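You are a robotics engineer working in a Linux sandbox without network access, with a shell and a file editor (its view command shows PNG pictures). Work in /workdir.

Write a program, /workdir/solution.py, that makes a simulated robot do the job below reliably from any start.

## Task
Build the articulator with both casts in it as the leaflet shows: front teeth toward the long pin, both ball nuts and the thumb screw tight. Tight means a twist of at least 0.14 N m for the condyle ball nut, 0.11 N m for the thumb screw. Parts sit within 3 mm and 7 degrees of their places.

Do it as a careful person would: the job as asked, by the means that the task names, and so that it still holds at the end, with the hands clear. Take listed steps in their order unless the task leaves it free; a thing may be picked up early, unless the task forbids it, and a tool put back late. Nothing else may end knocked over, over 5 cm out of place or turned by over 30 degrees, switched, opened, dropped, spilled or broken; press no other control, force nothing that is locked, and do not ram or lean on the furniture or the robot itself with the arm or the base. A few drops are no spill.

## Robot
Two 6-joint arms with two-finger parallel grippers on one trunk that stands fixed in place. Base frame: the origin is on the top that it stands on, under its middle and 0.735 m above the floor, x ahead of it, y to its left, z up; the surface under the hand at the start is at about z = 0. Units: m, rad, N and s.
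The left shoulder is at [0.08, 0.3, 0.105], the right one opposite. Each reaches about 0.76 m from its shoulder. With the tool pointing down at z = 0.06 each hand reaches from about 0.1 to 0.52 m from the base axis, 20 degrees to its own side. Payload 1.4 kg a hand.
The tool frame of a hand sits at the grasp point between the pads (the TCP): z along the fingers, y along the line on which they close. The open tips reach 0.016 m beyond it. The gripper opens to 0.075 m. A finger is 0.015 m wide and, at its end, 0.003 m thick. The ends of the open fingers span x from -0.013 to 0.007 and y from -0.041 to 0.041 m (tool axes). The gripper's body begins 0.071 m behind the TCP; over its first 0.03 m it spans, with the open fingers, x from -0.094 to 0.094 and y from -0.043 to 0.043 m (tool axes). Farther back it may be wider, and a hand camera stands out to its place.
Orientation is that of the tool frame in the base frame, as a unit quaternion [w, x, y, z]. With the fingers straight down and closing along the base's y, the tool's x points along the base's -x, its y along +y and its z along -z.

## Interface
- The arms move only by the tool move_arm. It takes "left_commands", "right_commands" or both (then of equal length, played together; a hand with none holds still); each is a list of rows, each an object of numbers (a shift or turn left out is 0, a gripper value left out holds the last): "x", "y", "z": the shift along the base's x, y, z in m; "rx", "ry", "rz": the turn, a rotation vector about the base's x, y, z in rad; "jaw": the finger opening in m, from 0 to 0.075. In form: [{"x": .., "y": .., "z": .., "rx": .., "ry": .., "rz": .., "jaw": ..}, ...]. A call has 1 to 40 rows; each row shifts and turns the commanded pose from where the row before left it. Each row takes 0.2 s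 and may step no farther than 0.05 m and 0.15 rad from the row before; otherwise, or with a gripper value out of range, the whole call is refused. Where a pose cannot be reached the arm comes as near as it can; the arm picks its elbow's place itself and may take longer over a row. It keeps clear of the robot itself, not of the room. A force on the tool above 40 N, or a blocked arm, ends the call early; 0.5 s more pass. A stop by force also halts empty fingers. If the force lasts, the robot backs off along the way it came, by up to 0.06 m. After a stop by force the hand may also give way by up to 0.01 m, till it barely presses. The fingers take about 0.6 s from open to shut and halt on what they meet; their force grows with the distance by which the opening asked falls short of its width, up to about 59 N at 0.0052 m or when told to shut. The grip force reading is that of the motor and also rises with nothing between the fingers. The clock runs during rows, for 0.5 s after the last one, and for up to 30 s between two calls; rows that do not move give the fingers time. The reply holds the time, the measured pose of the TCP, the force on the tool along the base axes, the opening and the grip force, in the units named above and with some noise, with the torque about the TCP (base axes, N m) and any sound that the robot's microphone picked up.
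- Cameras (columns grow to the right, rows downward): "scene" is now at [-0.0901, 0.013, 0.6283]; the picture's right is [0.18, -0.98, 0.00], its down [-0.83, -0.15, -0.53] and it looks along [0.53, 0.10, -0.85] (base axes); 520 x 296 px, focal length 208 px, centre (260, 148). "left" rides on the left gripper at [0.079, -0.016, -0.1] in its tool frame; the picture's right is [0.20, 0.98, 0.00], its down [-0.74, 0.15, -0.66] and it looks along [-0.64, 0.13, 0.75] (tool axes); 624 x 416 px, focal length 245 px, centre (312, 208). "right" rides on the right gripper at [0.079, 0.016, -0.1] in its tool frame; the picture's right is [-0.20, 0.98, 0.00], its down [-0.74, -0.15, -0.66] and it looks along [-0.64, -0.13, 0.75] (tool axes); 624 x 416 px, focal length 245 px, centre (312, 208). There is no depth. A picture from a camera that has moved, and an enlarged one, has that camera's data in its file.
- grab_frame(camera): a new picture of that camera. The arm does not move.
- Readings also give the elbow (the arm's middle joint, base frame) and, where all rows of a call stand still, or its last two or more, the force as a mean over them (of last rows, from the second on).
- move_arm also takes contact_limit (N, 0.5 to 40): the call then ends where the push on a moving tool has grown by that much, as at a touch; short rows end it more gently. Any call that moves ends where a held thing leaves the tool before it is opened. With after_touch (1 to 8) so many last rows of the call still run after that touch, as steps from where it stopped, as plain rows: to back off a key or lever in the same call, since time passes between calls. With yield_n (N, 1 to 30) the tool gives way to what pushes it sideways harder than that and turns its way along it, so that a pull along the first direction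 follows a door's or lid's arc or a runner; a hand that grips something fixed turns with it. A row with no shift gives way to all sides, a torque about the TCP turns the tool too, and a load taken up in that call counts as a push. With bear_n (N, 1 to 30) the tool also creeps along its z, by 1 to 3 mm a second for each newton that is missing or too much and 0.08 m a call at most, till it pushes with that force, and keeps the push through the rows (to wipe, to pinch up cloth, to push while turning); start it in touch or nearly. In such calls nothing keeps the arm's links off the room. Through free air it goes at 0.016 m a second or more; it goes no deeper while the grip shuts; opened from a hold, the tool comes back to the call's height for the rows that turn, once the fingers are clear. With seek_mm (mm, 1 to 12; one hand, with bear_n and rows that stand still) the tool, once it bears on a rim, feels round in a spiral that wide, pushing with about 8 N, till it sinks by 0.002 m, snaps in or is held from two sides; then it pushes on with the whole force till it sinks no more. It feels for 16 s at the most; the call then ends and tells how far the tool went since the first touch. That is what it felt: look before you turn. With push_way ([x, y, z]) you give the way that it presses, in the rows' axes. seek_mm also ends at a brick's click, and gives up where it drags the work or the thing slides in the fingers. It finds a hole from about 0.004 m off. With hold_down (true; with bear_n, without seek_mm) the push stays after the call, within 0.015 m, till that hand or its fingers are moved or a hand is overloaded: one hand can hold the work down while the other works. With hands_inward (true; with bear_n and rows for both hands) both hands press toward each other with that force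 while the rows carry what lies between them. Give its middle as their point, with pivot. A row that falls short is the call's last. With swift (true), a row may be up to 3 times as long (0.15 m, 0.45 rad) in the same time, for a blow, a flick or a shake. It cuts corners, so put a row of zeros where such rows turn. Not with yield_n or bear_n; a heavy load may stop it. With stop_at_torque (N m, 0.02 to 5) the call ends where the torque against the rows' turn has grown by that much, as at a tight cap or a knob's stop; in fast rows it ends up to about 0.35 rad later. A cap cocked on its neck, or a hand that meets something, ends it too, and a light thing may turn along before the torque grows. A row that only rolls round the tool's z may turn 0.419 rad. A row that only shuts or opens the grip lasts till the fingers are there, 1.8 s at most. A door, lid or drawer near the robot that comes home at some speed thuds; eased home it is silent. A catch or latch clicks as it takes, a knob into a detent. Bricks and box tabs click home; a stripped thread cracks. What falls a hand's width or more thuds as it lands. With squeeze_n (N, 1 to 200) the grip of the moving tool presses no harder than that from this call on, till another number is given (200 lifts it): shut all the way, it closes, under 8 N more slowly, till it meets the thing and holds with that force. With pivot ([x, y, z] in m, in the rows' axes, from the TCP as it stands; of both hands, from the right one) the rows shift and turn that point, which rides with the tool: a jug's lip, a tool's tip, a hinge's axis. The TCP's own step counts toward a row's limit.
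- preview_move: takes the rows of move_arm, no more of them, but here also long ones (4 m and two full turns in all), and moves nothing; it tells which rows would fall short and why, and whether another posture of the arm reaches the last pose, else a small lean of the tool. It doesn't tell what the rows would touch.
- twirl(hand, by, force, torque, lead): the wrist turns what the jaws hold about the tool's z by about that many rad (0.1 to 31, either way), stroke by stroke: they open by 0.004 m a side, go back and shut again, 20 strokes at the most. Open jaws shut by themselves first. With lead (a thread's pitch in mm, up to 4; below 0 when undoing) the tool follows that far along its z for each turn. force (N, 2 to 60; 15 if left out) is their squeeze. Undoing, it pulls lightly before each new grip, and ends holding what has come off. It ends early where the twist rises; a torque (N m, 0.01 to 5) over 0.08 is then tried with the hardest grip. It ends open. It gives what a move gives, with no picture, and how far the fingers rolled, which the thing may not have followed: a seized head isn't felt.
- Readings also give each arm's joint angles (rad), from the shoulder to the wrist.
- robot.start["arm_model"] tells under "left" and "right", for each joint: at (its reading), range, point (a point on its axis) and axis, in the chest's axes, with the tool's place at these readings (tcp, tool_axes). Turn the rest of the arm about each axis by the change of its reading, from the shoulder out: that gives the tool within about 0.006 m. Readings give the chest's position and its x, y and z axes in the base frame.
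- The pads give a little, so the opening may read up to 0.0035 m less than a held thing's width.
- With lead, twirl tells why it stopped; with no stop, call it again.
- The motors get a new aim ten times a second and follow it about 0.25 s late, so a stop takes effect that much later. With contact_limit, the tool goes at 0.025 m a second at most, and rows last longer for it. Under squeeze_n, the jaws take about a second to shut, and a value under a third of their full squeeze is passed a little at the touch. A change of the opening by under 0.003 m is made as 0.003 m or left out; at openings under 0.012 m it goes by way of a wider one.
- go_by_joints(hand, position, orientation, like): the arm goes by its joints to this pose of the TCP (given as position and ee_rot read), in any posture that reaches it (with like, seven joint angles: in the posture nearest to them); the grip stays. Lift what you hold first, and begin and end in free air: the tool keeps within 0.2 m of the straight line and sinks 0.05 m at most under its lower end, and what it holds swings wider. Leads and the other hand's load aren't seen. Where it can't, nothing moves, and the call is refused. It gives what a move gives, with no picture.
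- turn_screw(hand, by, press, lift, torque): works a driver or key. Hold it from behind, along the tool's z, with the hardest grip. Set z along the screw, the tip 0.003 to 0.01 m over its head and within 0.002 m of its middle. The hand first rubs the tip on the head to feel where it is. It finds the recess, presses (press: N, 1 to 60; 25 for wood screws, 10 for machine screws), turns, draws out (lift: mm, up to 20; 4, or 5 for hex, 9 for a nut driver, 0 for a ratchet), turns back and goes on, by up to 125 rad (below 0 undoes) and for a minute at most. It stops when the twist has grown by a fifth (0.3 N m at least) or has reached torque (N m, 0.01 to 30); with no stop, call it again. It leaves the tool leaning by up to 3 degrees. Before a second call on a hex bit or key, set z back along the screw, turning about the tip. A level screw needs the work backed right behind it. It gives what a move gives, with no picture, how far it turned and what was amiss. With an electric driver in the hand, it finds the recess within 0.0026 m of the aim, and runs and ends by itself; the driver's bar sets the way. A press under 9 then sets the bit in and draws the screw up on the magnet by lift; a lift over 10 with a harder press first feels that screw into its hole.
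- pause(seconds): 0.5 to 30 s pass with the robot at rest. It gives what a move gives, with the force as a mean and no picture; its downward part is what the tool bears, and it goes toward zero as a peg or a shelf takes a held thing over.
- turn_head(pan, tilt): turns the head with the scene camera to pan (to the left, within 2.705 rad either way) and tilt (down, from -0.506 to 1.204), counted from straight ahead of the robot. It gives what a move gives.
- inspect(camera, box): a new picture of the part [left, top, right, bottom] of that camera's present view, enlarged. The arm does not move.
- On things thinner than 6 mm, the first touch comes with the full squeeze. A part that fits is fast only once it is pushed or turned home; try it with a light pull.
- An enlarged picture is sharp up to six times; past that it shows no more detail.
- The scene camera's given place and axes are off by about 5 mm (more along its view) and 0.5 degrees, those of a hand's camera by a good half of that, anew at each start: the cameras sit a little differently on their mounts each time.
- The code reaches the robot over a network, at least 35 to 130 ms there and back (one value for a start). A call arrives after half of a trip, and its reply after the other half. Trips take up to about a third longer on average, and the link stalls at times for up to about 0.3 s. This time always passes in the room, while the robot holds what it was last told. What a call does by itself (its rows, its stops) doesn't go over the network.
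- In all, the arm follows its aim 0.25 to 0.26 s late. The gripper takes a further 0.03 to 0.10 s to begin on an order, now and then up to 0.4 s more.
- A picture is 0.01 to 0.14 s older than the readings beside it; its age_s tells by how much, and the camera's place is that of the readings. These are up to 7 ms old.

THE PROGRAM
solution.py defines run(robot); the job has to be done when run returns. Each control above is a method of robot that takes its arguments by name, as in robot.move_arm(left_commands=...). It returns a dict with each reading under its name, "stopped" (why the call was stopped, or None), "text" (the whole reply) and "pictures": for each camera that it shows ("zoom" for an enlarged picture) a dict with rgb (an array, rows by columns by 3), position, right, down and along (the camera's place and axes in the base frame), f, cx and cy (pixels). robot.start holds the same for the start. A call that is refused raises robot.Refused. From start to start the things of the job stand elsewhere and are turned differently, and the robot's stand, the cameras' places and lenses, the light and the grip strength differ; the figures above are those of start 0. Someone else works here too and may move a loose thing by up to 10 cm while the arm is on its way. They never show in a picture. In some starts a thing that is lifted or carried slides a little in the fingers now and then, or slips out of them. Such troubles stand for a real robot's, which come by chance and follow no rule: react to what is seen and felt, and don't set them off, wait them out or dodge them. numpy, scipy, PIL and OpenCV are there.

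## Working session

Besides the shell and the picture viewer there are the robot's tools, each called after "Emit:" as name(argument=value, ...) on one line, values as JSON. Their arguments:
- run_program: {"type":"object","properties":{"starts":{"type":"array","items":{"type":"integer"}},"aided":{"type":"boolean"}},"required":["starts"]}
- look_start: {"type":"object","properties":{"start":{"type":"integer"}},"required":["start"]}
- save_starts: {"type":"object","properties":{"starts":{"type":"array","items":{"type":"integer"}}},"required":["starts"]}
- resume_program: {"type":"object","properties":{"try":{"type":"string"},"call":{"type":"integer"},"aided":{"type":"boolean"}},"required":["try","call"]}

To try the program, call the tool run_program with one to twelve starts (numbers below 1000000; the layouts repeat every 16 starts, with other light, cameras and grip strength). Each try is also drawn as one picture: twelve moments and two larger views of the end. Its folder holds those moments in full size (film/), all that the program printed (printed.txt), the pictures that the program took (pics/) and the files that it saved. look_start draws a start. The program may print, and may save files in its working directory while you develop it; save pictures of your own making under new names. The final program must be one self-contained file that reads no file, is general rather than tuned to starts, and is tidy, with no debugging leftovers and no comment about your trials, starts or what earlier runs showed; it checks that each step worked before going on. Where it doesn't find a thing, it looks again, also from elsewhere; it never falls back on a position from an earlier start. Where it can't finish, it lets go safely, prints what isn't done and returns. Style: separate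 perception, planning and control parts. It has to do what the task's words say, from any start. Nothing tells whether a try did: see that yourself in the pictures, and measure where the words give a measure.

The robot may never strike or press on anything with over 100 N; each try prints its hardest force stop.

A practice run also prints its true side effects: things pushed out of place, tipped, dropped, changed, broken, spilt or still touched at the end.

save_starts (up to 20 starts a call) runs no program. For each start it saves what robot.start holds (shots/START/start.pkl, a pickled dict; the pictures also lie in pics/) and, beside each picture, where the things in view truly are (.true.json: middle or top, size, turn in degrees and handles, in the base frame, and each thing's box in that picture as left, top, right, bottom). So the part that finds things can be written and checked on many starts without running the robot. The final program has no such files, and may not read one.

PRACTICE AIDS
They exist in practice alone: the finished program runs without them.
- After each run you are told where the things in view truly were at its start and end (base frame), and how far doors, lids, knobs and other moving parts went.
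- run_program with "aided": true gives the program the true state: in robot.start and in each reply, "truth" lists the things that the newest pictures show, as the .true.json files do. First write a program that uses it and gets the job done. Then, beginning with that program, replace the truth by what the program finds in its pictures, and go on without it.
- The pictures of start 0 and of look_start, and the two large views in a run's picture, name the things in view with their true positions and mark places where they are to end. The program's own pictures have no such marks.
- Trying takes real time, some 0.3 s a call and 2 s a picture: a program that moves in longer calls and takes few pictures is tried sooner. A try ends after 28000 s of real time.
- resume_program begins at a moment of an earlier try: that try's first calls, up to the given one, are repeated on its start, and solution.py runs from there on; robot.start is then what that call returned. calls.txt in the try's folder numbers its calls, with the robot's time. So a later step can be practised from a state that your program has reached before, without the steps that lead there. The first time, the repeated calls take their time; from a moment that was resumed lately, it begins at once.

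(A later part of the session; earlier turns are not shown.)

View /workdir/pics/a.png

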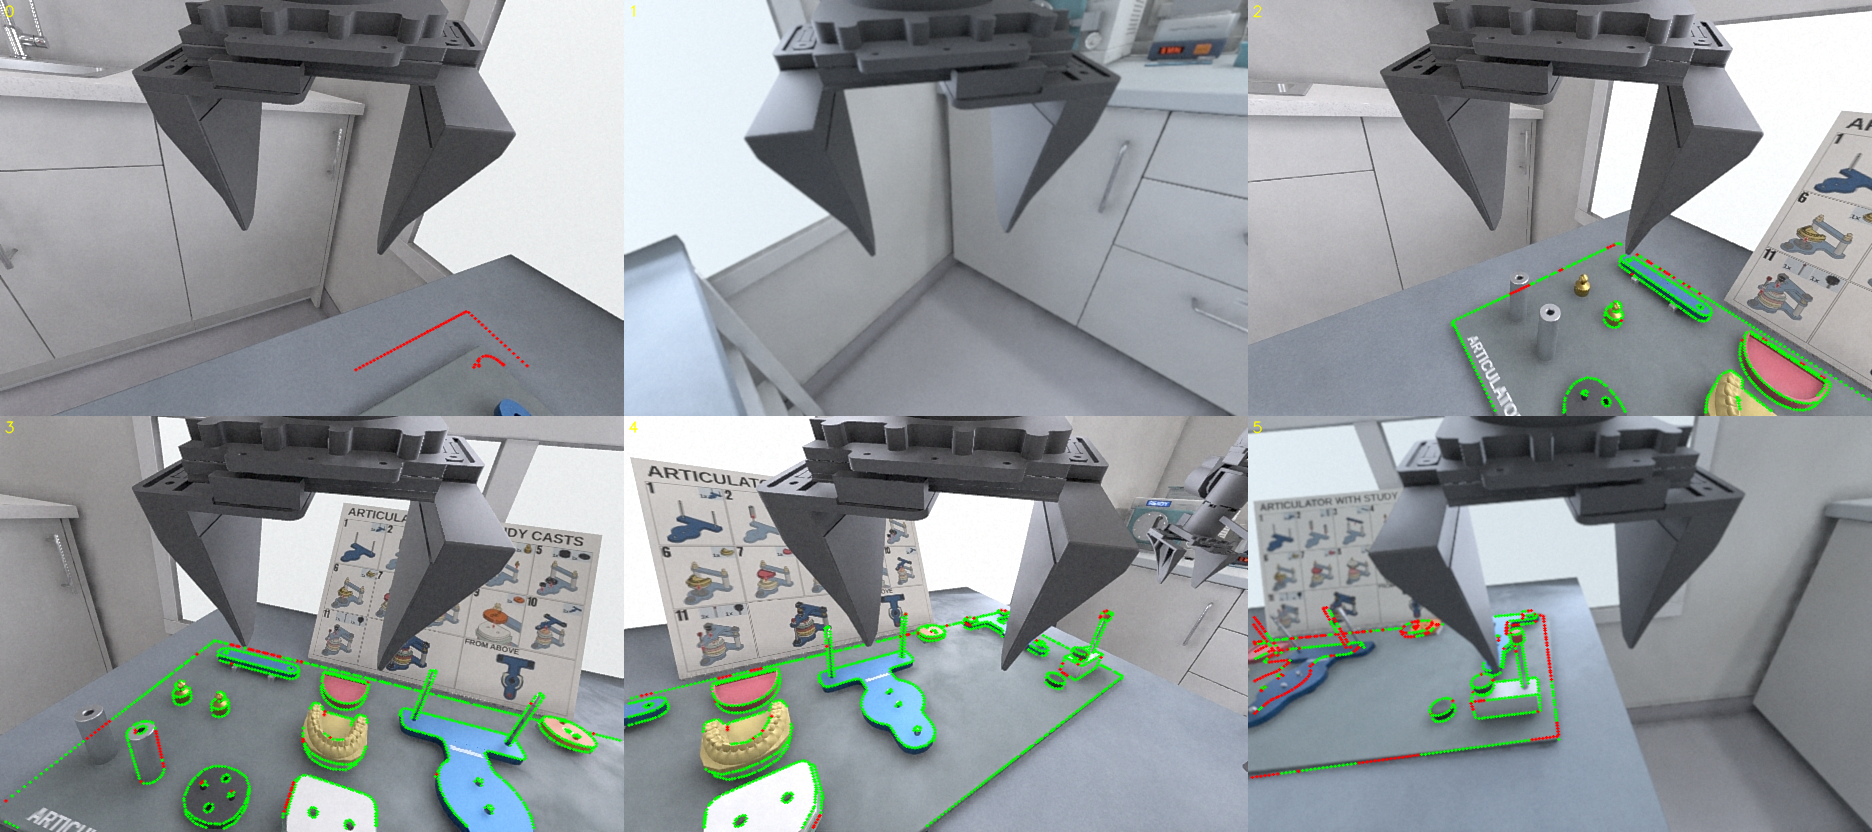

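```bash
cd /workdir/dev; ls; wc -l src/*.py; cat build.py; cat src/a_geometry.py
```

```text
__pycache__
ba.py
ba2.py
bodies.pkl
build.py
fing0.py
fing1.py
fitlib.py
fr0.py
grip0.py
hands.pkl
kin0.py
kin1.py
kin2.py
kin_data.pkl
lib.py
par.json
rect0.py
rect1.py
shapes_p.py
sheet.py
src
t_scene.py
t_search.py
ws.py
x_core.py
  184 src/a_geometry.py
  134 src/b_solids.py
  201 src/c_parts.py
  385 src/d_tracker.py
   99 src/e_hand.py
  100 src/f_search.py
  171 src/g_scene.py
 1274 total
import glob,sys
src=''.join(open(f).read() for f in sorted(glob.glob('/workdir/dev/src/*.py')))
open('/workdir/dev/lib.py','w').write(src)
"""Builds the dental articulator of the leaflet, with both casts in it.

The file has five parts: geometry, the shapes of the parts, perception, planning and control.
The job itself, step by step, stands at the end.  Lengths are in metres, except in the shape
tables, which are in millimetres.
"""
import math

import cv2
import numpy as np
from scipy.linalg import block_diag
from scipy.spatial import ConvexHull
from scipy.spatial.transform import Rotation

cv2.setNumThreads(1)

# =============================================================================================
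# Geometry
# =============================================================================================

MM = 0.001
DEG = math.pi / 180
UP = np.array([0.0, 0.0, 1.0])
DOWN = np.diag([-1.0, 1.0, -1.0])


def rot(vector):
    return cv2.Rodrigues(np.asarray(vector, float))[0]


def rotvec(matrix):
    return Rotation.from_matrix(matrix).as_rotvec()


def rot_x(a):
    c, s = math.cos(a), math.sin(a)
    return np.array([[1, 0, 0], [0, c, -s], [0, s, c]])


def rot_y(a):
    c, s = math.cos(a), math.sin(a)
    return np.array([[c, 0, s], [0, 1, 0], [-s, 0, c]])


def rot_z(a):
    c, s = math.cos(a), math.sin(a)
    return np.array([[c, -s, 0], [s, c, 0], [0, 0, 1]])


def pose(rotation=None, position=None):
    T = np.eye(4)
    if rotation is not None:
        T[:3, :3] = rotation
    if position is not None:
        T[:3, 3] = position
    return T


def inverse(T):
    return pose(T[:3, :3].T, -T[:3, :3].T @ T[:3, 3])


def apply(T, points):
    return np.asarray(points, float) @ T[:3, :3].T + T[:3, 3]


def shifted(T, shift):
    return pose(T[:3, :3], T[:3, 3] + shift)


def turned(T, vector, about):
    """T turned by a rotation vector about a point, both in T's parent frame."""
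    R = rot(vector)
    return pose(R @ T[:3, :3], about + R @ (T[:3, 3] - about))


def step(twist):
    """The pose of a twist (shift, rotation vector)."""
    return pose(rot(twist[3:]), twist[:3])


def twist_of(T):
    return np.r_[T[:3, 3], rotvec(T[:3, :3])]


def difference(A, B):
    """The shift and turn, along the parent's axes, that take pose A to pose B."""
    return np.r_[B[:3, 3] - A[:3, 3], rotvec(B[:3, :3] @ A[:3, :3].T)]


def moved(T, change):
    """The pose that differs from T by a shift and turn along the parent's axes."""
    return pose(rot(change[3:]) @ T[:3, :3], T[:3, 3] + change[:3])


def norm(v):
    return float(np.linalg.norm(v))


def unit(v):
    return v / np.maximum(np.linalg.norm(v, axis=-1, keepdims=True), 1e-12)


def wrap(angle, period=2 * math.pi):
    return (angle + period / 2) % period - period / 2


def yaw_of(T):
    return math.atan2(T[1, 0] - T[0, 1], T[0, 0] + T[1, 1])


def lean_of(T):
    return math.acos(min(1.0, max(-1.0, T[2, 2])))


def spread(shift, turn):
    """A covariance from standard deviations in mm and degrees (one number or three each)."""
    return np.diag(np.r_[np.ones(3) * shift * MM, np.ones(3) * turn * DEG] ** 2)


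def recast(cov, rotation):
    """The covariance of a twist, along axes that are turned by the rotation."""
    both = np.kron(np.eye(2), rotation)
    return both.T @ cov @ both


def between(A, B, share):
    return moved(A, share * difference(A, B))


def tool_axes(heading, tilt):
    """Fingers down and closing level, then tilted to point toward the heading."""
    return rot_z(heading) @ rot_y(-tilt) @ DOWN


class Chain:
    """The kinematics of one arm, with the elbow up."""

    LOWEST = np.array([-2.5, -1.53, 0.035, -1.536, -1.53, -2.059])
    HIGHEST = np.array([2.5, 2.05, 3.05, 1.536, 1.53, 2.059])
    SHOULDER, UPPER_ARM, WRIST = 0.02, 0.264, 0.074
    FOREARM = np.array([0.245, 0.0, 0.06])
    TOOL = np.array([-0.044, 0.0, -0.1663])

    def __init__(self, foot):
        self.foot = np.asarray(foot, float)

    def frames(self, q):
        """The poses of the shoulder, the upper arm, the forearm and the tool."""
        shoulder = pose(rot_z(q[0]), self.foot)
        upper = shoulder @ pose(rot_y(q[1]), [self.SHOULDER, 0, 0])
        fore = upper @ pose(rot_y(q[2] - math.pi / 2), [0, 0, self.UPPER_ARM])
        wrist = fore @ pose(rot_y(q[3] - math.pi / 2), self.FOREARM)
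        flange = wrist @ pose(rot_x(q[4]) @ rot_z(q[5]), [0, 0, -self.WRIST])
        return shoulder, upper, fore, flange @ pose(DOWN, self.TOOL)

    def forward(self, q):
        return self.frames(q)[-1]

    def joints(self, T):
        """The joint angles for a pose of the tool; too far away, those of the stretched arm."""
        R = T[:3, :3] @ DOWN
        x, y, z = T[:3, 3] - R @ self.TOOL - self.foot
        swing = math.atan2(y, x)
        M = rot_z(-swing) @ R
        pitch = math.atan2(M[0, 2], M[2, 2])
        out = math.hypot(x, y) - self.SHOULDER + self.WRIST * math.sin(pitch)
        up = z + self.WRIST * math.cos(pitch)
        span, upper, fore = math.hypot(out, up), self.UPPER_ARM, math.hypot(*self.FOREARM)
        bend = (upper ** 2 + span ** 2 - fore ** 2) / (2 * upper * span)
        lift = math.atan2(out, up) - math.acos(min(1.0, bend))
        slope = (math.atan2(out - upper * math.sin(lift), up - upper * math.cos(lift))
                 + math.atan2(self.FOREARM[2], self.FOREARM[0]))
        return np.array([swing, lift, slope - lift, pitch + math.pi - slope,
                         -math.asin(min(1.0, max(-1.0, M[1, 2]))), math.atan2(M[1, 0], M[1, 1])])

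    def margin(self, T):
        """How far, in rad, the joints stay from their limits and the elbow from straight."""
        q = self.joints(T)
        return min((q - self.LOWEST).min(), (self.HIGHEST - q).min(), q[2] - 0.55)

    def jacobian(self, q):
        T = self.forward(q)
        return np.array([difference(T, self.forward(q + 1e-4 * e)) for e in np.eye(6)]).T / 1e-4
```

```bash
cd /workdir/dev; cat src/b_solids.py src/c_parts.py
```

```text
# =============================================================================================
# Shapes
# =============================================================================================

def circle(radius, x=0.0, y=0.0, sides=40):
    a = np.arange(sides) * 2 * math.pi / sides
    return np.c_[x + radius * np.cos(a), y + radius * np.sin(a)]


def mirrored(half):
    """A whole outline from its left half, listed from the back (+x) to the front."""
    half = np.asarray(half, float)
    return np.r_[half, (half[half[:, 1] > 0.1] * [1, -1])[::-1]]


def rectangle(x0, x1, y0, y1):
    return np.array([[x1, y0], [x1, y1], [x0, y1], [x0, y0]], float)


def hull_planes(points):
    """Rows (normal, offset) of the convex hull; inside, normal . p + offset is negative."""
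    planes = ConvexHull(points).equations
    return planes[np.unique(planes.round(5), axis=0, return_index=True)[1]]


class Solid:
    """A stack of level outlines, bottom first, as the edges that a picture may show of it.

    Each edge has the normals of its two faces.  Creases show from anywhere, other edges only as
    outline.  `unused` lists the levels whose edges are too vague to be measured.  `blocks` are
    the convex pieces that stand for it where it hides or obstructs other things: outlines, or
    lists of its corners.
    """

    def __init__(self, levels, colour, unused=(), blocks=None, sides=True, creases=True,
                 weight=1.0):
        V = np.array([np.c_[outline, np.full(len(outline), z)] for outline, z in levels]) * MM
        ahead = np.roll(V, -1, axis=1)
        faces = unit(np.cross(ahead[1:] - V[:-1], V[1:] - ahead[:-1]))
        caps = np.broadcast_to(UP, (1,) + V.shape[1:])
        below, above = np.r_[-caps, faces], np.r_[faces, caps]
        used = [k for k in range(len(V)) if k not in unused and k - len(V) not in unused]
        groups = [(V[used], ahead[used], above[used], below[used])]
        if sides:
            groups.append((V[:-1], V[1:], faces, np.roll(faces, 1, axis=1)))
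        self.edges = np.concatenate([np.stack(g, 2).reshape(-1, 4, 3) for g in groups])
        n1, n2 = self.edges[:, 2], self.edges[:, 3]
        self.crease = ((n1 * n2).sum(1) < 0.8) & (n1[:, 2] - n2[:, 2] > 0.3) & creases
        self.colour, self.weight = colour, weight
        if blocks is None:
            self.blocks = [V[:, ::max(1, V.shape[1] // 10)].reshape(-1, 3)]
        else:
            self.blocks = [V[:, b].reshape(-1, 3) if isinstance(b, list) else
                           np.r_[np.c_[b, np.full(len(b), levels[0][1])],
                                 np.c_[b, np.full(len(b), levels[-1][1])]] * MM for b in blocks]


class Rim:
    """The upper edge of a recess: all round for a dark hole, else where its wall is in sight."""

    def __init__(self, outline, z, colour, dark=True, weight=2.0):
        V = np.c_[outline, np.full(len(outline), z)] * MM
        ahead = np.roll(V, -1, axis=0)
        inward = unit(np.cross(UP, ahead - V))
        face = UP + 0 * inward if dark else inward
        self.edges = np.stack([V, ahead, face, unit(face + 0.02 * (inward - UP))], 1)
        self.crease = np.ones(len(V), bool)
        self.colour, self.weight, self.blocks = colour, weight, []


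def hole(radius, x, y, z, colour):
    return Rim(circle(radius, x, y, 24), z, colour)


def prism(outline, z0, z1, colour, **options):
    return Solid([(outline, z0), (outline, z1)], colour, **options)


def lathe(profile, colour, x=0.0, y=0.0, **options):
    return Solid([(circle(r, x, y), z) for r, z in profile], colour, **options)


def peg(radius, x, y, z, height, colour):
    return lathe([(radius, z), (radius, z + 0.6 * height), (0.7 * radius, z + height)], colour,
                 x, y, unused=(0, 1))


class Shape:
    """Several solids as one rigid thing: points along their edges, and their convex blocks."""

    SPACING = 1.0 * MM

    def __init__(self, *solids, spacing=SPACING):
        edges = np.concatenate([s.edges for s in solids])
        length = np.linalg.norm(edges[:, 1] - edges[:, 0], axis=1)
        count = np.maximum(1, np.round(length / spacing)).astype(int)
        index = np.repeat(np.arange(len(edges)), count)
        share = np.concatenate([(np.arange(n) + 0.5) / n for n in count])
        start, end, self.normal1, self.normal2 = edges[index].transpose(1, 0, 2)
        self.points = start + (end - start) * share[:, None]
        self.tangent = unit(end - start)
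        self.length = (length / count)[index]

        def per_point(values):
            return np.concatenate([np.broadcast_to(v, len(s.edges))
                                   for s, v in zip(solids, values)])[index]

        self.crease = per_point([s.crease for s in solids])
        self.weight = per_point([s.weight for s in solids])
        self.colour = per_point([COLOURS.index(s.colour) for s in solids])
        self.solid = per_point(range(len(solids)))
        self.blocks = []
        for k, s in enumerate(solids):
            for block in s.blocks:
                middle = (block.min(0) + block.max(0)) / 2
                radius = np.linalg.norm(block - middle, axis=1).max()
                own = k if len(s.blocks) == 1 else -1
                self.blocks.append((hull_planes(block), middle, radius, own))
        self.corners = edges[:, 0]
        cells = np.round(self.points / (4 * MM)).astype(int)
        self.cloud = self.points[np.unique(cells, axis=0, return_index=True)[1]]
        self.index, self.share, self.edges = index, share, edges
        self.middle = (self.cloud.min(0) + self.cloud.max(0)) / 2
        self.radius = np.linalg.norm(self.cloud - self.middle, axis=1).max()

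    def distance(self, points):
        """How near the nearest of the points comes to the blocks; below 0 inside them."""
        return min(((points @ planes[:, :3].T + planes[:, 3]).max(1).min()
                    for planes, *_ in self.blocks), default=1.0)


COLOURS = ("none", "blue", "gold", "pink", "orange", "green", "hollow", "dark", "white")


# Each part's frame has x toward the studs, y to the left and z up, as the part sits in the end.

def base_shape():
    plate = mirrored([(98, 62), (96.8, 66.1), (93.8, 68.8), (90, 70), (70, 70), (66.2, 68.6),
                      (63.4, 66), (62, 62), (62, 28.8), (60.3, 24.8), (57.9, 22.9), (55.3, 22.1),
                      (37.3, 22.1), (33.7, 23.1), (32, 24.3), (24.8, 31.4), (16.1, 36.7),
                      (5.7, 39.6), (-5.7, 39.6), (-16.1, 36.7), (-24.8, 31.4), (-31.8, 24.1),
                      (-33.7, 22.7), (-36.9, 22), (-56.4, 22), (-66, 19.5), (-71.5, 14.9),
                      (-74.6, 10.6), (-77, 0)])
    blocks = [rectangle(62, 98, -69, 69), rectangle(-70, 62, -22, 22), circle(39.5, sides=14),
              circle(21.5, -55, sides=12)]
    solids = [prism(plate, 2, 13.9, "blue", unused=(0,), blocks=blocks),
              peg(4.1, -59, 0, 14, 7, "none")]
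    for side in (1, -1):
        solids += [lathe([(2.8, 14), (2.8, 91), (1.8, 93)], "none", 80, 55 * side, unused=(0, 1)),
                   peg(2.9, 13 * side, 0, 14, 6, "none")]
    return Shape(*solids)


def pillar_shape():
    return Shape(lathe([(9.2, 0), (9.95, 0.8), (9.95, 58.1), (9.2, 58.9)], "none", creases=False),
                 Rim(circle(4.1, sides=24), 58.9, "hollow", weight=0.5))


def bar_shape():
    outline = mirrored([(12, 0), (12, 56.2), (10.7, 61.6), (8, 65), (5.3, 66.7), (0, 68),
                        (-5.3, 66.7), (-8, 65), (-10.7, 61.6), (-12, 56.2), (-12, 0)])
    return Shape(prism(outline, 0, 9.9, "blue"), *(hole(3.4, 0, y, 9.9, "blue") for y in (55, -55)))


def nut_shape():
    ball = [(5.8 * math.sin(a), 23.4 - 5.8 * math.cos(a)) for a in np.linspace(35, 174, 13) * DEG]
    return Shape(lathe([(10, 0), (10, 12.9), (2.6, 17.5)], "gold", unused=(2,)),
                 lathe(ball, "gold", unused=(0, -1)))


def table_shape():
    return Shape(lathe([(13.9, 0), (13.9, 11.1)], "dark"))


PLATE = mirrored([(23, 6.4), (20.1, 17), (13, 24.2), (3, 27), (-3, 27), (-13, 24.2), (-20.1, 17),
                  (-23, 6.4)])
PLASTER = mirrored([(26.2, 24.7), (25.1, 29), (22, 32.1), (17.6, 33.1), (-2.8, 33.1), (-16.3, 29.4),
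                    (-26.4, 19.3), (-30.1, 5.6)])


def lower_plate_shape():
    return Shape(prism(PLATE, 0, 7.9, "dark"), *(hole(3.4, x, 0, 7.9, "dark") for x in (13, -13)),
                 *(peg(2.9, 0, y, 7.9, 5.8, "none") for y in (14, -14)))


def upper_plate_shape():
    return Shape(prism(PLATE, 0, 8.8, "orange"), hole(3, 0, 0, 8.8, "none"),
                 *(peg(2.6, x, 0, 8.8, 5.9, "none") for x in (13, -13)))


def lower_cast_shape():
    stone = mirrored([(27.2, 34.2), (24.9, 36.4), (-2.7, 36.4), (-17.1, 32.5), (-27.6, 21.9),
                      (-31.4, 7.7)])
    arch = [([(-12.6, 0), (-7.6, 10), (4.5, 15.6), (26.1, 18.8), (25.3, 36.2), (4.8, 36.1),
              (-15.6, 27.9), (-27.3, 17.3), (-31.9, 0)], 18.3),
            ([(-19.4, 0), (-14.4, 12.7), (3.4, 18.7), (26.3, 22.9), (26, 32.5), (5.7, 31.8),
              (-11.2, 23.5), (-24.7, 11.5), (-27, 0)], 29.4),
            ([(-22, 0), (-17.7, 11), (1.4, 21.7), (20.1, 24.5), (19.1, 30.3), (2.1, 28.1),
              (-13.1, 22.4), (-21.6, 12.7), (-23.4, 0)], 32.9)]
    pieces = [[2, 3, 4, 5], [1, 2, 5, 6], [0, 1, 6, 7, 8], [0, 15, 10, 9, 8], [15, 14, 11, 10],
              [14, 13, 12, 11]]
    return Shape(prism(PLASTER, 0, 11, "none", unused=(1,)),
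                 prism(stone, 11.5, 17, "gold", unused=(1,)),
                 prism(rectangle(16.6, 26.6, -17, 17), 17, 19.3, "gold", unused=(0,), sides=False,
                       creases=False),
                 Solid([(mirrored(half), z) for half, z in arch], "gold", unused=(0,),
                       creases=False, weight=0.4, blocks=pieces))


def upper_cast_shape():
    stone = mirrored([(27.5, 33.9), (25, 36.4), (-2.7, 36.5), (-17, 32.5), (-28.8, 20.5),
                      (-32.7, 6.7)])
    return Shape(prism(PLASTER, 24, 34, "white", unused=(0,)),
                 prism(stone, 14, 22.2, "green", unused=(0,)),
                 *(hole(3.4, 0, y, 34, "white") for y in (14, -14)))


def wax_shape():
    outer = mirrored([(29.9, 17.2), (29.6, 33.3), (28.4, 35.1), (26.5, 36.1), (12.5, 35), (0, 32.3),
                      (-8.3, 29.3), (-15.5, 25.3), (-21.5, 20.3), (-26.3, 13.9), (-29.1, 7.1),
                      (-30, 0)])
    inner = mirrored([(26.4, 16.2), (26.1, 32.8), (12.9, 31.9), (0, 29), (-8.1, 25.8),
                      (-14.4, 22.1), (-19.7, 17.7), (-23.8, 11.8), (-26.2, 6), (-26.8, 0)])
    return Shape(prism(outer, 0, 11.5, "pink"), Rim(inner, 11.5, "pink", dark=False, weight=1.0))


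def upper_arm_shape():
    plate = mirrored([(92.8, 62.1), (92, 64.6), (90, 67.8), (85.3, 69.9), (74.7, 69.9), (70.4, 68.4),
                      (67.9, 65.1), (66.9, 61.8), (66.9, 20), (65.4, 17.6), (63.2, 15.3), (59.6, 14),
                      (25, 14), (21.8, 15.2), (14.6, 21.5), (8, 24.7), (0, 26), (-8, 24.7),
                      (-14.6, 21.5), (-21.8, 15.2), (-25.3, 14), (-64.2, 13.8), (-69.9, 12.5),
                      (-73.6, 9.4), (-75.6, 6.5), (-77, 0)])
    blocks = [rectangle(67, 93, -69, 69), rectangle(-73, 67, -14, 14), circle(25.7, sides=12)]
    solids = [prism(plate, 0, 9.9, "blue", blocks=blocks), hole(4.2, -59, 0, 17.8, "none"),
              lathe([(9.5, 9.9), (9.5, 17.8)], "none", -59, unused=(0,))]
    solids += [hole(3.45, x, 0, 9.9, "blue") for x in (13, 0, -13)]
    solids += [prism(rectangle(70, 90, y - 10.5, y + 10.5), 11, 16.6, "none", unused=(0,))
               for y in (55, -55)]
    return Shape(*solids)


def pin_shape():
    return Shape(lathe([(3.9, 10), (3.9, 98.3)], "none", unused=(0, 1)),
                 lathe([(7.4, 98.3), (7.4, 109), (6.8, 110.4), (5.4, 111)], "pink"))


def screw_shape():
    return Shape(lathe([(12.3, 22.7), (12.3, 33.6)], "dark"),
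                 lathe([(8.3, 16.8), (8.3, 22.7)], "dark", unused=(1,)))


def finger_shape(side):
    """A finger whose pad lies in the plane y = 0 of the tool's frame."""
    levels = [(rectangle(x0, x1, *sorted([side * y0, side * y1])), z) for z, x0, x1, y0, y1 in
              [(-50, -58.9, 9.3, 2.5, 21.1), (-13.9, -27.5, 8.6, 0.5, 6.7),
               (13.4, -4.5, 7.8, -0.2, 2.4)]]
    return Shape(Solid(levels[:2], "dark", unused=(0, 1)), Solid(levels[1:], "dark", unused=(0,)))


def wrist_shape(camera_y):
    """Boxes round the gripper's body, its motor, and the camera on its stalk."""
    boxes = [(-94, 12, -46, 46, -112, -52), (-80, -8, -36, 36, -240, -112),
             (-8, 70, -12, 12, -142, -112), (70, 106, camera_y - 18, camera_y + 18, -130, -92)]
    return Shape(*(prism(rectangle(*b[:4]), *b[4:], "none") for b in boxes), spacing=4 * MM)


BOARD_TOP = 8 * MM
BOARD = Shape(prism(rectangle(-134.7, 164.3, -399.4, 399.4), -8, 0, "none", unused=(0,), blocks=[],
                    weight=0.3), spacing=4 * MM)
HOLDER = Shape(prism(rectangle(-14.9, 14.9, -39.9, 39.9), 0, 29.8, "none"))
LEAFLET = Shape(Solid([(rectangle(174, 184, -270, 270), 0), (rectangle(296, 306, -270, 270), 265)],
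                      "none"), spacing=4 * MM)
LINKS = [Shape(prism(rectangle(*b[:4]), *b[4:], "none"), spacing=6 * MM) for b in
         [(-40, 55, -42, 42, -105, 35), (-38, 38, -42, 42, 0, 300), (0, 285, -42, 42, -30, 100)]]
FINGERS = {side: finger_shape(side) for side in (1, -1)}


class Grip:
    """Where a part is pinched: about the point (x, 0) of its frame, the tips down to height z.

    The fingers close along the part's y, or along its x if `across` is set.
    """

    def __init__(self, width, z, x=0.0, across=False, depth=5.0):
        self.width, self.z, self.x = width * MM, z * MM, x * MM
        self.across, self.depth = across, depth * MM


class Kind:
    """What is known of a part beforehand.

    `turns` counts the headings in which it looks alike (0 if round), `raised` is how high it
    waits above the board, `place` its origin on the part named by `on`, and `travel` the way
    that it goes down from the first touch to there.
    """

    def __init__(self, name, shape, colour, turns=1, raised=0.0, grips=(), squeeze=40.0, on=None,
                 place=(0, 0, 0), travel=0.0, torque=0.0, clarity=1.0):
        self.name, self.shape, self.colour, self.turns = name, shape, colour, turns
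        self.raised, self.grips, self.squeeze = raised * MM, grips, squeeze
        self.on, self.place, self.travel = on, np.array(place, float) * MM, travel * MM
        self.torque, self.clarity = torque, clarity


BASE = Kind("base", base_shape(), "blue")
PILLAR = Kind("pillar", pillar_shape(), None, 0, grips=[Grip(20, 36, depth=11)],
              on="base", place=(80, 55, 14), travel=79)
BAR = Kind("cross bar", bar_shape(), "blue", 2, 8, [Grip(24, -2, across=True, depth=7)],
           on="base", place=(80, 0, 73), travel=20)
NUT = Kind("ball nut", nut_shape(), "gold", 0, grips=[Grip(20, 2)],
           on="base", place=(80, 55, 83), travel=10, torque=0.14)
TABLE = Kind("incisal table", table_shape(), None, 0, grips=[Grip(28, 2)],
             on="base", place=(-59, 0, 14), travel=7)
LOWER_PLATE = Kind("lower plate", lower_plate_shape(), None, 2,
                   grips=[Grip(54, 1.2, depth=3), Grip(46, 1.2, across=True, depth=3)],
                   on="base", place=(0, 0, 14), travel=6)
LOWER_CAST = Kind("lower cast", lower_cast_shape(), "gold",
                  grips=[Grip(58.6, 8, x=-2.1, across=True, depth=6)],
                  on="lower plate", place=(0, 0, 8), travel=6)
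WAX = Kind("wax bite", wax_shape(), "pink", grips=[Grip(60, 2, across=True)], squeeze=8,
           on="lower cast", place=(-1.7, 0, 30.5), travel=4.5)
UPPER_CAST = Kind("upper cast", upper_cast_shape(), "white", 1, 4.2,
                  [Grip(60.2, 12, x=-2.6, across=True, depth=6)],
                  on="wax bite", place=(1.7, 0, 7.5), travel=4.5, clarity=0.8)
UPPER_PLATE = Kind("upper plate", upper_plate_shape(), "orange", 2, 8.2,
                   [Grip(54, 1.2, depth=3.5), Grip(46, 1.2, across=True, depth=3.5)],
                   on="upper cast", place=(0, 0, 34), travel=6)
UPPER_ARM = Kind("upper arm", upper_arm_shape(), "blue", 1, 8, [Grip(28, -3, x=40, depth=8)],
                 on="upper plate", place=(0, 0, 9), travel=10)
PIN = Kind("incisal pin", pin_shape(), "pink", 0, grips=[Grip(15, 98, depth=6)],
           on="upper arm", place=(-59, 0, -78), travel=96)
SCREW = Kind("thumb screw", screw_shape(), None, 0, 13.5, [Grip(24.6, 22)],
             on="upper arm", place=(0, 0, -6.8), travel=16.8, torque=0.11)
```

```bash
cd /workdir/dev; cat src/d_tracker.py
```

```text
# =============================================================================================
# Perception
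# =============================================================================================

class Body:
    """A rigid thing with an uncertain pose in its parent's frame (the robot's base if none).

    The covariance is that of a twist along the body's own axes.
    """

    def __init__(self, name, shape=None, local=None, cov=None, parent=None):
        self.name, self.shape, self.parent = name, shape, parent
        self.local = np.eye(4) if local is None else local
        self.cov = cov

    @property
    def T(self):
        return self.local if self.parent is None else self.parent.T @ self.local

    @property
    def position(self):
        return self.T[:3, 3]

    def lineage(self):
        return [self] + (self.parent.lineage() if self.parent else [])

    def attach(self, parent):
        T = self.T
        self.parent = parent
        self.local = T if parent is None else inverse(parent.T) @ T


def ramp(x, low, high):
    return np.clip((x - low) / (high - low), 0, 1)


class View:
    """One picture, and the body whose frame is that of the camera (right, down, along)."""

    def __init__(self, picture, camera):
        self.camera = camera
        self.f = picture["f"]
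        self.centre = np.array([picture["cx"], picture["cy"]]) - 0.5
        self.rgb = np.ascontiguousarray(picture["rgb"][..., :3])
        self.size = np.array(self.rgb.shape[1::-1])
        smooth = cv2.GaussianBlur(self.rgb.astype(np.float32), (0, 0), 0.8)
        red, green, blue = cv2.split(np.log(smooth + 20))
        chroma = [cv2.GaussianBlur(c, (0, 0), 0.8) for c in (red - green, blue - green)]
        self.tones = cv2.merge([0.3 * red + 0.5 * green + 0.2 * blue] + chroma)
        self._maps = {}

    def project(self, points):
        p = apply(inverse(self.camera.T), points)
        return p[..., :2] / np.maximum(p[..., 2:], 1e-4) * self.f + self.centre, p[..., 2]

    def on_level(self, pixels, z):
        """Where the rays through these pixels meet the level plane at height z."""
        T = self.camera.T
        flat = (np.atleast_2d(pixels) - self.centre) / self.f
        rays = np.c_[flat, np.ones(len(flat))] @ T[:3, :3].T
        return T[:3, 3] + rays * ((z - T[2, 3]) / rays[:, 2])[:, None]

    def inside(self, pixels, border=0.0):
        return ((pixels >= border) & (pixels <= self.size - 1 - border)).all(-1)

    def colour_map(self, colour):
        """How well each pixel fits a colour, from 0 to 1, after taking out the camera's cast."""
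        if colour not in self._maps:
            light, warm, cool = cv2.split(self.tones)
            sample = self.tones[::6, ::6].reshape(-1, 3)
            grey = sample[(np.abs(sample[:, 1:]) < 0.2).all(1)]
            usual = np.median(grey if len(grey) > 50 else sample, axis=0)
            warm = warm - np.clip(usual[1], -0.12, 0.1)
            cool = cool - np.clip(usual[2], -0.1, 0.1)
            light = light - usual[0]
            plain = ramp(np.hypot(warm, cool), 0.3, 0.18)
            rule = {
                "none": lambda: 0 * light,
                "blue": lambda: ramp(cool - warm, 0.25, 0.5),
                "gold": lambda: ramp(-cool, 0.15, 0.3) * ramp(warm, 0.4, 0.3),
                "pink": lambda: ramp(warm, 0.15, 0.3) * ramp(cool, -0.12, -0.03),
                "orange": lambda: ramp(warm, 0.25, 0.4) * ramp(-cool, 0.1, 0.22),
                "green": lambda: ramp(-warm, 0.07, 0.16) * ramp(cool, 0.08, 0.0),
                "hollow": lambda: ramp(cv2.blur(light, (15, 15)) - light, 0.05, 0.3),
                "dark": lambda: ramp(-light, 0.05, 0.4) * plain,
                "white": lambda: ramp(light, 0.2, 0.5) * plain}
            self._maps[colour] = rule[colour]().astype(np.float32)
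        return self._maps[colour]

    def edge_map(self, scale):
        """Edge strength times the cosine and sine of twice its direction, on a coarser grid."""
        if scale not in self._maps:
            tones = self.tones
            if scale > 1:
                tones = cv2.GaussianBlur(tones, (0, 0), 0.45 * scale)[::scale, ::scale]
            gx, gy = (cv2.Sobel(tones, cv2.CV_32F, *d) / 8 for d in ((1, 0), (0, 1)))
            xx, yy, xy = (gx * gx).sum(2), (gy * gy).sum(2), (gx * gy).sum(2)
            strength = np.sqrt(xx + yy) + 1e-9
            field = cv2.merge([xx - yy, 2 * xy]) / (strength * (strength + 0.05))[..., None]
            self._maps[scale] = cv2.GaussianBlur(field, (0, 0), 0.8)
        return self._maps[scale]


def hidden(eye, points, bodies, owner=None, solid=None):
    """Which of the points cannot be seen from the eye, since one of the bodies is in the way."""
    out = np.zeros(len(points), bool)
    way = unit(eye - points)
    ends = points + 1.6 * MM * way
    for body in bodies:
        back = inverse(body.T)
        start, stop, ray = apply(back, eye), apply(back, ends), way @ back[:3, :3].T
        grow = -0.3 * MM if body is owner else 0.6 * MM
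        for planes, middle, radius, own in body.shape.blocks:
            along = ray @ (middle - start)
            near = ((middle - start) ** 2).sum() - along ** 2 < (radius + grow) ** 2
            if body is owner:
                near &= solid != own
            near = np.flatnonzero(near & ~out)
            if not len(near):
                continue
            a = planes[:, :3] @ start + planes[:, 3] - grow
            b = stop[near] @ planes[:, :3].T + planes[:, 3] - grow
            with np.errstate(divide="ignore", invalid="ignore"):
                cut = a / (a - b)
            enter = np.where(a > 0, np.where(b > 0, 2.0, cut), 0.0).max(1)
            leave = np.where((a <= 0) & (b > 0), cut, 1.0).min(1)
            out[near[enter < leave]] = True
    return out


class Trace:
    """The edge points of one body that one view should show, and what was found near them."""

    PIXELS_APART = 3.0
    MOST = 320
    CANDIDATES = 3

    def __init__(self, view, body, screens, border=3.0):
        self.view, self.body = view, body
        shape, T = body.shape, body.T
        eye = view.camera.position
        sight = unit(apply(inverse(T), eye) - shape.points)
        facing1, facing2 = (shape.normal1 * sight).sum(1), (shape.normal2 * sight).sum(1)
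        outline = (facing1 > 0) != (facing2 > 0)
        index = np.flatnonzero(outline | (shape.crease & (facing1 > 0.1) & (facing2 > 0.1)))
        points = apply(T, shape.points[index])
        pixels, depth = view.project(points)
        keep = view.inside(pixels, border) & (depth > 0.02)
        index, points, pixels, depth = index[keep], points[keep], pixels[keep], depth[keep]
        tangent = shape.tangent[index] @ T[:3, :3].T
        along = (view.project(points + MM * tangent)[0] - pixels) / MM
        extent = np.linalg.norm(along, axis=1) * shape.length[index]
        apart = max(self.PIXELS_APART, extent.sum() / self.MOST)
        pick = np.flatnonzero(np.diff(np.floor(np.r_[0, np.cumsum(extent)] / apart)) > 0)
        self.in_frame = len(pick)
        pick = pick[~hidden(eye, points[pick], screens, body, shape.solid[index[pick]])]
        self.index, self.pixels, self.depth = index[pick], pixels[pick], depth[pick]
        self.extent = np.maximum(extent[pick], apart)
        self.outline = outline[self.index]
        # The normal in the picture points out of the body, or off the upper of two faces.
        normal = unit(along[pick])[:, ::-1] * [1, -1]
        n1, n2 = shape.normal1[self.index], shape.normal2[self.index]
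        down = np.cross(shape.tangent[self.index], n1)
        down *= np.sign((down * n2).sum(1))[:, None]
        outward = np.where(self.outline[:, None], n1 + n2, down) @ T[:3, :3].T
        side = view.project(points[pick] + 0.2 * MM * outward)[0] - self.pixels
        self.normal = normal * np.where((normal * side).sum(1) < 0, -1, 1)[:, None]
        self.per_mm = view.f * MM / np.maximum(self.depth, 1e-3)

    def __len__(self):
        return len(self.index)

    def search(self, reach):
        """Finds the clearest edges within so many pixels across each expected one."""
        reach = int(math.ceil(reach)) + 2
        across = np.arange(-reach, reach + 0.1, 0.5)
        tangent = self.normal[:, ::-1] * [1, -1]
        grid = self.pixels[:, None] + across[None, :, None] * self.normal[:, None]
        rows = []
        for aside in (-1.6, 0.0, 1.6):
            at = (grid + aside * tangent[:, None]).astype(np.float32)
            rows.append(cv2.remap(self.view.tones, at, None, cv2.INTER_CUBIC,
                                  borderMode=cv2.BORDER_REPLICATE))
        tones = sum(rows) / 3
        linear = np.exp(tones[..., :1] + np.concatenate([0 * tones[..., :1], tones[..., 1:]], 2))
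        slope = (linear[:, 4:] - linear[:, :-4]) / 2
        level = cv2.blur(linear, (13, 1))[:, 2:-2]
        change = slope / level
        change[..., 1:] -= change[..., :1]
        strength = np.linalg.norm(change, axis=2)
        sharp = strength * level[..., 0]
        left, mid, right = sharp[:, :-2], sharp[:, 1:-1], sharp[:, 2:]
        peak = np.where((mid > left) & (mid >= right), strength[:, 1:-1], 0)
        # A top face is lit better than the side under it or the hole in it.
        brighter = change[:, 1:-1, 0] > 0
        peak = np.where(brighter & ~self.outline[:, None], 0.3 * peak, peak)
        best = np.argsort(-peak, axis=1)[:, :self.CANDIDATES]
        left, mid, right, peak = (np.take_along_axis(a, best, 1) for a in (left, mid, right, peak))
        fine = 0.5 * (left - right) / np.minimum(left - 2 * mid + right, -1e-9)
        self.offsets = across[3:-3][best] + 0.5 * np.clip(fine, -1, 1)
        self.clarity = ramp(peak, 0.012, 0.05) * ramp(peak / (peak[:, :1] + 1e-9), 0.08, 0.5)

    def residuals(self, width):
        """Distance in pixels to the likeliest edge found, and the trust in it."""
        pixels = self.view.project(apply(self.body.T, self.body.shape.points[self.index]))[0]
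        away = self.offsets - ((pixels - self.pixels) * self.normal).sum(1)[:, None]
        likely = self.clarity * np.exp(-0.5 * (away / np.reshape(width, (-1, 1))) ** 2)
        total = likely.sum(1)
        return (likely * away).sum(1) / (total + 1e-9), total / (total + 0.15)

    def tolerance(self):
        return np.hypot(0.7, 0.3 * self.per_mm)

    def support(self):
        """How well each point lies on an edge of the picture, from 0 to 1."""
        return np.minimum(1.0, self.residuals(self.tolerance())[1] / 0.8)

    def colour_fit(self):
        """Points just inside the outline, and the colours that they should have."""
        colour = self.body.shape.colour[self.index]
        inset = np.clip(1.5 * self.per_mm, 1.5, 6)[:, None] * self.normal
        inset[colour == COLOURS.index("hollow")] *= -1.5
        return self.pixels - inset, self.pixels + inset, colour

    def hue(self):
        """For each point of a coloured solid, how well the picture shows that colour there."""
        inner, _, colour = self.colour_fit()
        x, y = np.clip(np.round(inner).astype(int), 0, self.view.size - 1).T
        return np.array([self.view.colour_map(COLOURS[c])[row, column]
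                         for c, row, column in zip(colour, y, x) if 0 < c < COLOURS.index("dark")])

    def shift_scores(self, reach, scale):
        """How well the whole trace fits at each shift within reach: the scores and the shifts."""
        n = int(math.ceil(reach / scale))
        pick = slice(None, None, max(1, len(self) // 100))
        span = np.arange(-n, n + 1)

        def windows(image, pixels):
            x, y = np.round(pixels / scale).astype(int).T
            rows = np.clip(y[:, None] + span, 0, image.shape[0] - 1)
            columns = np.clip(x[:, None] + span, 0, image.shape[1] - 1)
            return image[rows[:, :, None], columns[:, None, :]]

        nx, ny = self.normal[pick].T
        double = np.c_[nx * nx - ny * ny, 2 * nx * ny].astype(np.float32)
        score = np.einsum("pijk,pk->ij", windows(self.view.edge_map(scale), self.pixels[pick]), double)
        inner, outer, colour = (a[pick] for a in self.colour_fit())
        score /= len(nx)
        colours = np.unique(colour[colour > 0])
        for c in colours:
            image = self.view.colour_map(COLOURS[c])[::scale, ::scale]
            own = colour == c
            fit = windows(image, inner[own]).sum(0)
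            fit -= 0.7 * windows(image, outer[own & self.outline[pick]]).sum(0)
            score += 0.3 * fit / (max(3, own.sum()) * len(colours))
        return score, np.stack(np.meshgrid(span, span), -1) * scale


class Fit:
    """Brings the poses of the free bodies, cameras among them, into accord with some views."""

    def __init__(self, views, targets, screens, free):
        self.views, self.targets, self.screens = views, targets, screens
        self.free = list(dict.fromkeys(free))
        self.prior = [(b.local.copy(), np.linalg.inv(b.cov)) for b in self.free]
        self.cov = np.zeros((6 * len(self.free),) * 2)
        for k, body in enumerate(self.free):
            self.cov[6 * k:6 * k + 6, 6 * k:6 * k + 6] = body.cov
        self.traces = []

    def trace_all(self):
        traces = [Trace(v, b, self.screens) for v in self.views for b in self.targets]
        self.traces = [t for t in traces if len(t) >= 6]

    def jacobian(self, view, body, points, directions):
        """How far the points go along these directions in the picture, per twist of each body."""
        T = view.camera.T
        p = apply(inverse(T), points)
        depthwise = -(directions * p[:, :2]).sum(1) / p[:, 2]
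        pull = (np.c_[directions, depthwise] * (view.f / p[:, 2:])) @ T[:3, :3].T
        J = np.zeros((len(points), len(self.cov)))
        for sign, lineage in ((1, body.lineage()), (-1, view.camera.lineage())):
            for link in lineage:
                if link in self.free:
                    L = link.T
                    force = pull @ L[:3, :3]
                    k = 6 * self.free.index(link)
                    J[:, k:k + 6] += sign * np.c_[force, np.cross(apply(inverse(L), points), force)]
        return J

    def solve(self, equations):
        """One Gauss-Newton step for (jacobian, residual, weight) triples and the priors."""
        H, g = np.zeros_like(self.cov), np.zeros(len(self.cov))
        for k, (body, (local, information)) in enumerate(zip(self.free, self.prior)):
            H[6 * k:6 * k + 6, 6 * k:6 * k + 6] = information
            g[6 * k:6 * k + 6] = -information @ twist_of(inverse(local) @ body.local)
        for J, residual, weight in equations:
            H += J.T @ (J * weight[:, None])
            g += J.T @ (residual * weight)
        self.cov = np.linalg.inv(H)
        for body, twist in zip(self.free, (self.cov @ g).reshape(-1, 6)):
            body.local = body.local @ step(twist)

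    def middle_of(self, trace):
        point = trace.body.shape.points[trace.index].mean(0)
        J = self.jacobian(trace.view, trace.body, apply(trace.body.T, [point, point]), np.eye(2))
        return point, J

    def coarse(self):
        """Slides each body's whole trace over its picture, the clearest first, and follows it."""
        self.trace_all()
        found = []
        for trace in self.traces:
            point, J = self.middle_of(trace)
            doubt = J @ self.cov @ J.T + 4 * np.eye(2)
            reach = min(3.5 * math.sqrt(np.linalg.eigvalsh(doubt)[1]), 130)
            if len(trace) >= 15 and reach > 7:
                scale = 1 if reach <= 12 else 2 if reach <= 30 else 4
                pixel = trace.view.project(apply(trace.body.T, point))[0]
                found.append((trace, point, pixel, *trace.shift_scores(reach, scale)))
        taken = []
        while found:
            options = []
            for trace, point, pixel, score, shifts in found:
                J = self.middle_of(trace)[1]
                now = trace.view.project(apply(trace.body.T, point))[0] - pixel
                doubt = J @ self.cov @ J.T + (9 + trace.per_mm.mean() ** 2) * np.eye(2)
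                away = shifts - now
                odds = np.einsum("ijk,kl,ijl->ij", away, np.linalg.inv(doubt), away)
                merit = score * math.sqrt(min(len(trace), 150)) - 0.12 * odds
                best = np.unravel_index(np.argmax(merit), merit.shape)
                options.append((merit[best], shifts[best]))
            k = int(np.argmax([o[0] for o in options]))
            if options[k][0] < 1.0:
                break
            trace, point, pixel = found.pop(k)[:3]
            taken.append((trace, point, pixel + options[k][1]))
            for _ in range(2):
                self.solve([(self.middle_of(t)[1], goal - t.view.project(apply(t.body.T, p))[0],
                             np.full(2, 1 / (4 + t.per_mm.mean() ** 2))) for t, p, goal in taken])

    def equations(self, trace, width):
        residual, trust = trace.residuals(np.maximum(width, trace.tolerance()))
        points = apply(trace.body.T, trace.body.shape.points[trace.index])
        # Neighbouring points err alike: a stretch of some millimetres counts as one measurement.
        share = np.minimum(1.0, trace.extent / np.maximum(4 * trace.per_mm, 8))
        variance = 0.3 ** 2 + (0.15 * trace.per_mm) ** 2 + (0.3 * width) ** 2
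        weight = trust * share * trace.body.shape.weight[trace.index] / variance
        return self.jacobian(trace.view, trace.body, points, trace.normal), residual, weight

    def fine(self, rounds=((9, (5, 3.5, 2.5)), (5, (2.5, 1.5, 1)), (3, (1, 0, 0)))):
        for reach, widths in rounds:
            self.trace_all()
            for trace in self.traces:
                trace.search(reach)
            for width in widths:
                self.solve([self.equations(t, width) for t in self.traces])
        return self

    def run(self):
        self.coarse()
        self.coarse()
        return self.fine()

    def support(self, body):
        """The share of the body's expected edge points that were found, and their number."""
        values = [t.support() for t in self.traces if t.body is body]
        values = np.concatenate(values) if values else np.zeros(0)
        return (float(values.mean()) if len(values) else 0.0), len(values)

    def agreement(self, body):
        """The support for a body, lowered where the pictures lack its colour, and the count."""
        share, count = self.support(body)
        hue = np.concatenate([t.hue() for t in self.traces if t.body is body] + [[]])
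        return share * (ramp(hue.mean(), -0.3, 0.5) if len(hue) > 4 else 1.0), count

    def cov_of(self, body):
        k = 6 * self.free.index(body)
        return self.cov[k:k + 6, k:k + 6]

    def undo(self):
        for body, (local, _) in zip(self.free, self.prior):
            body.local = local.copy()
```

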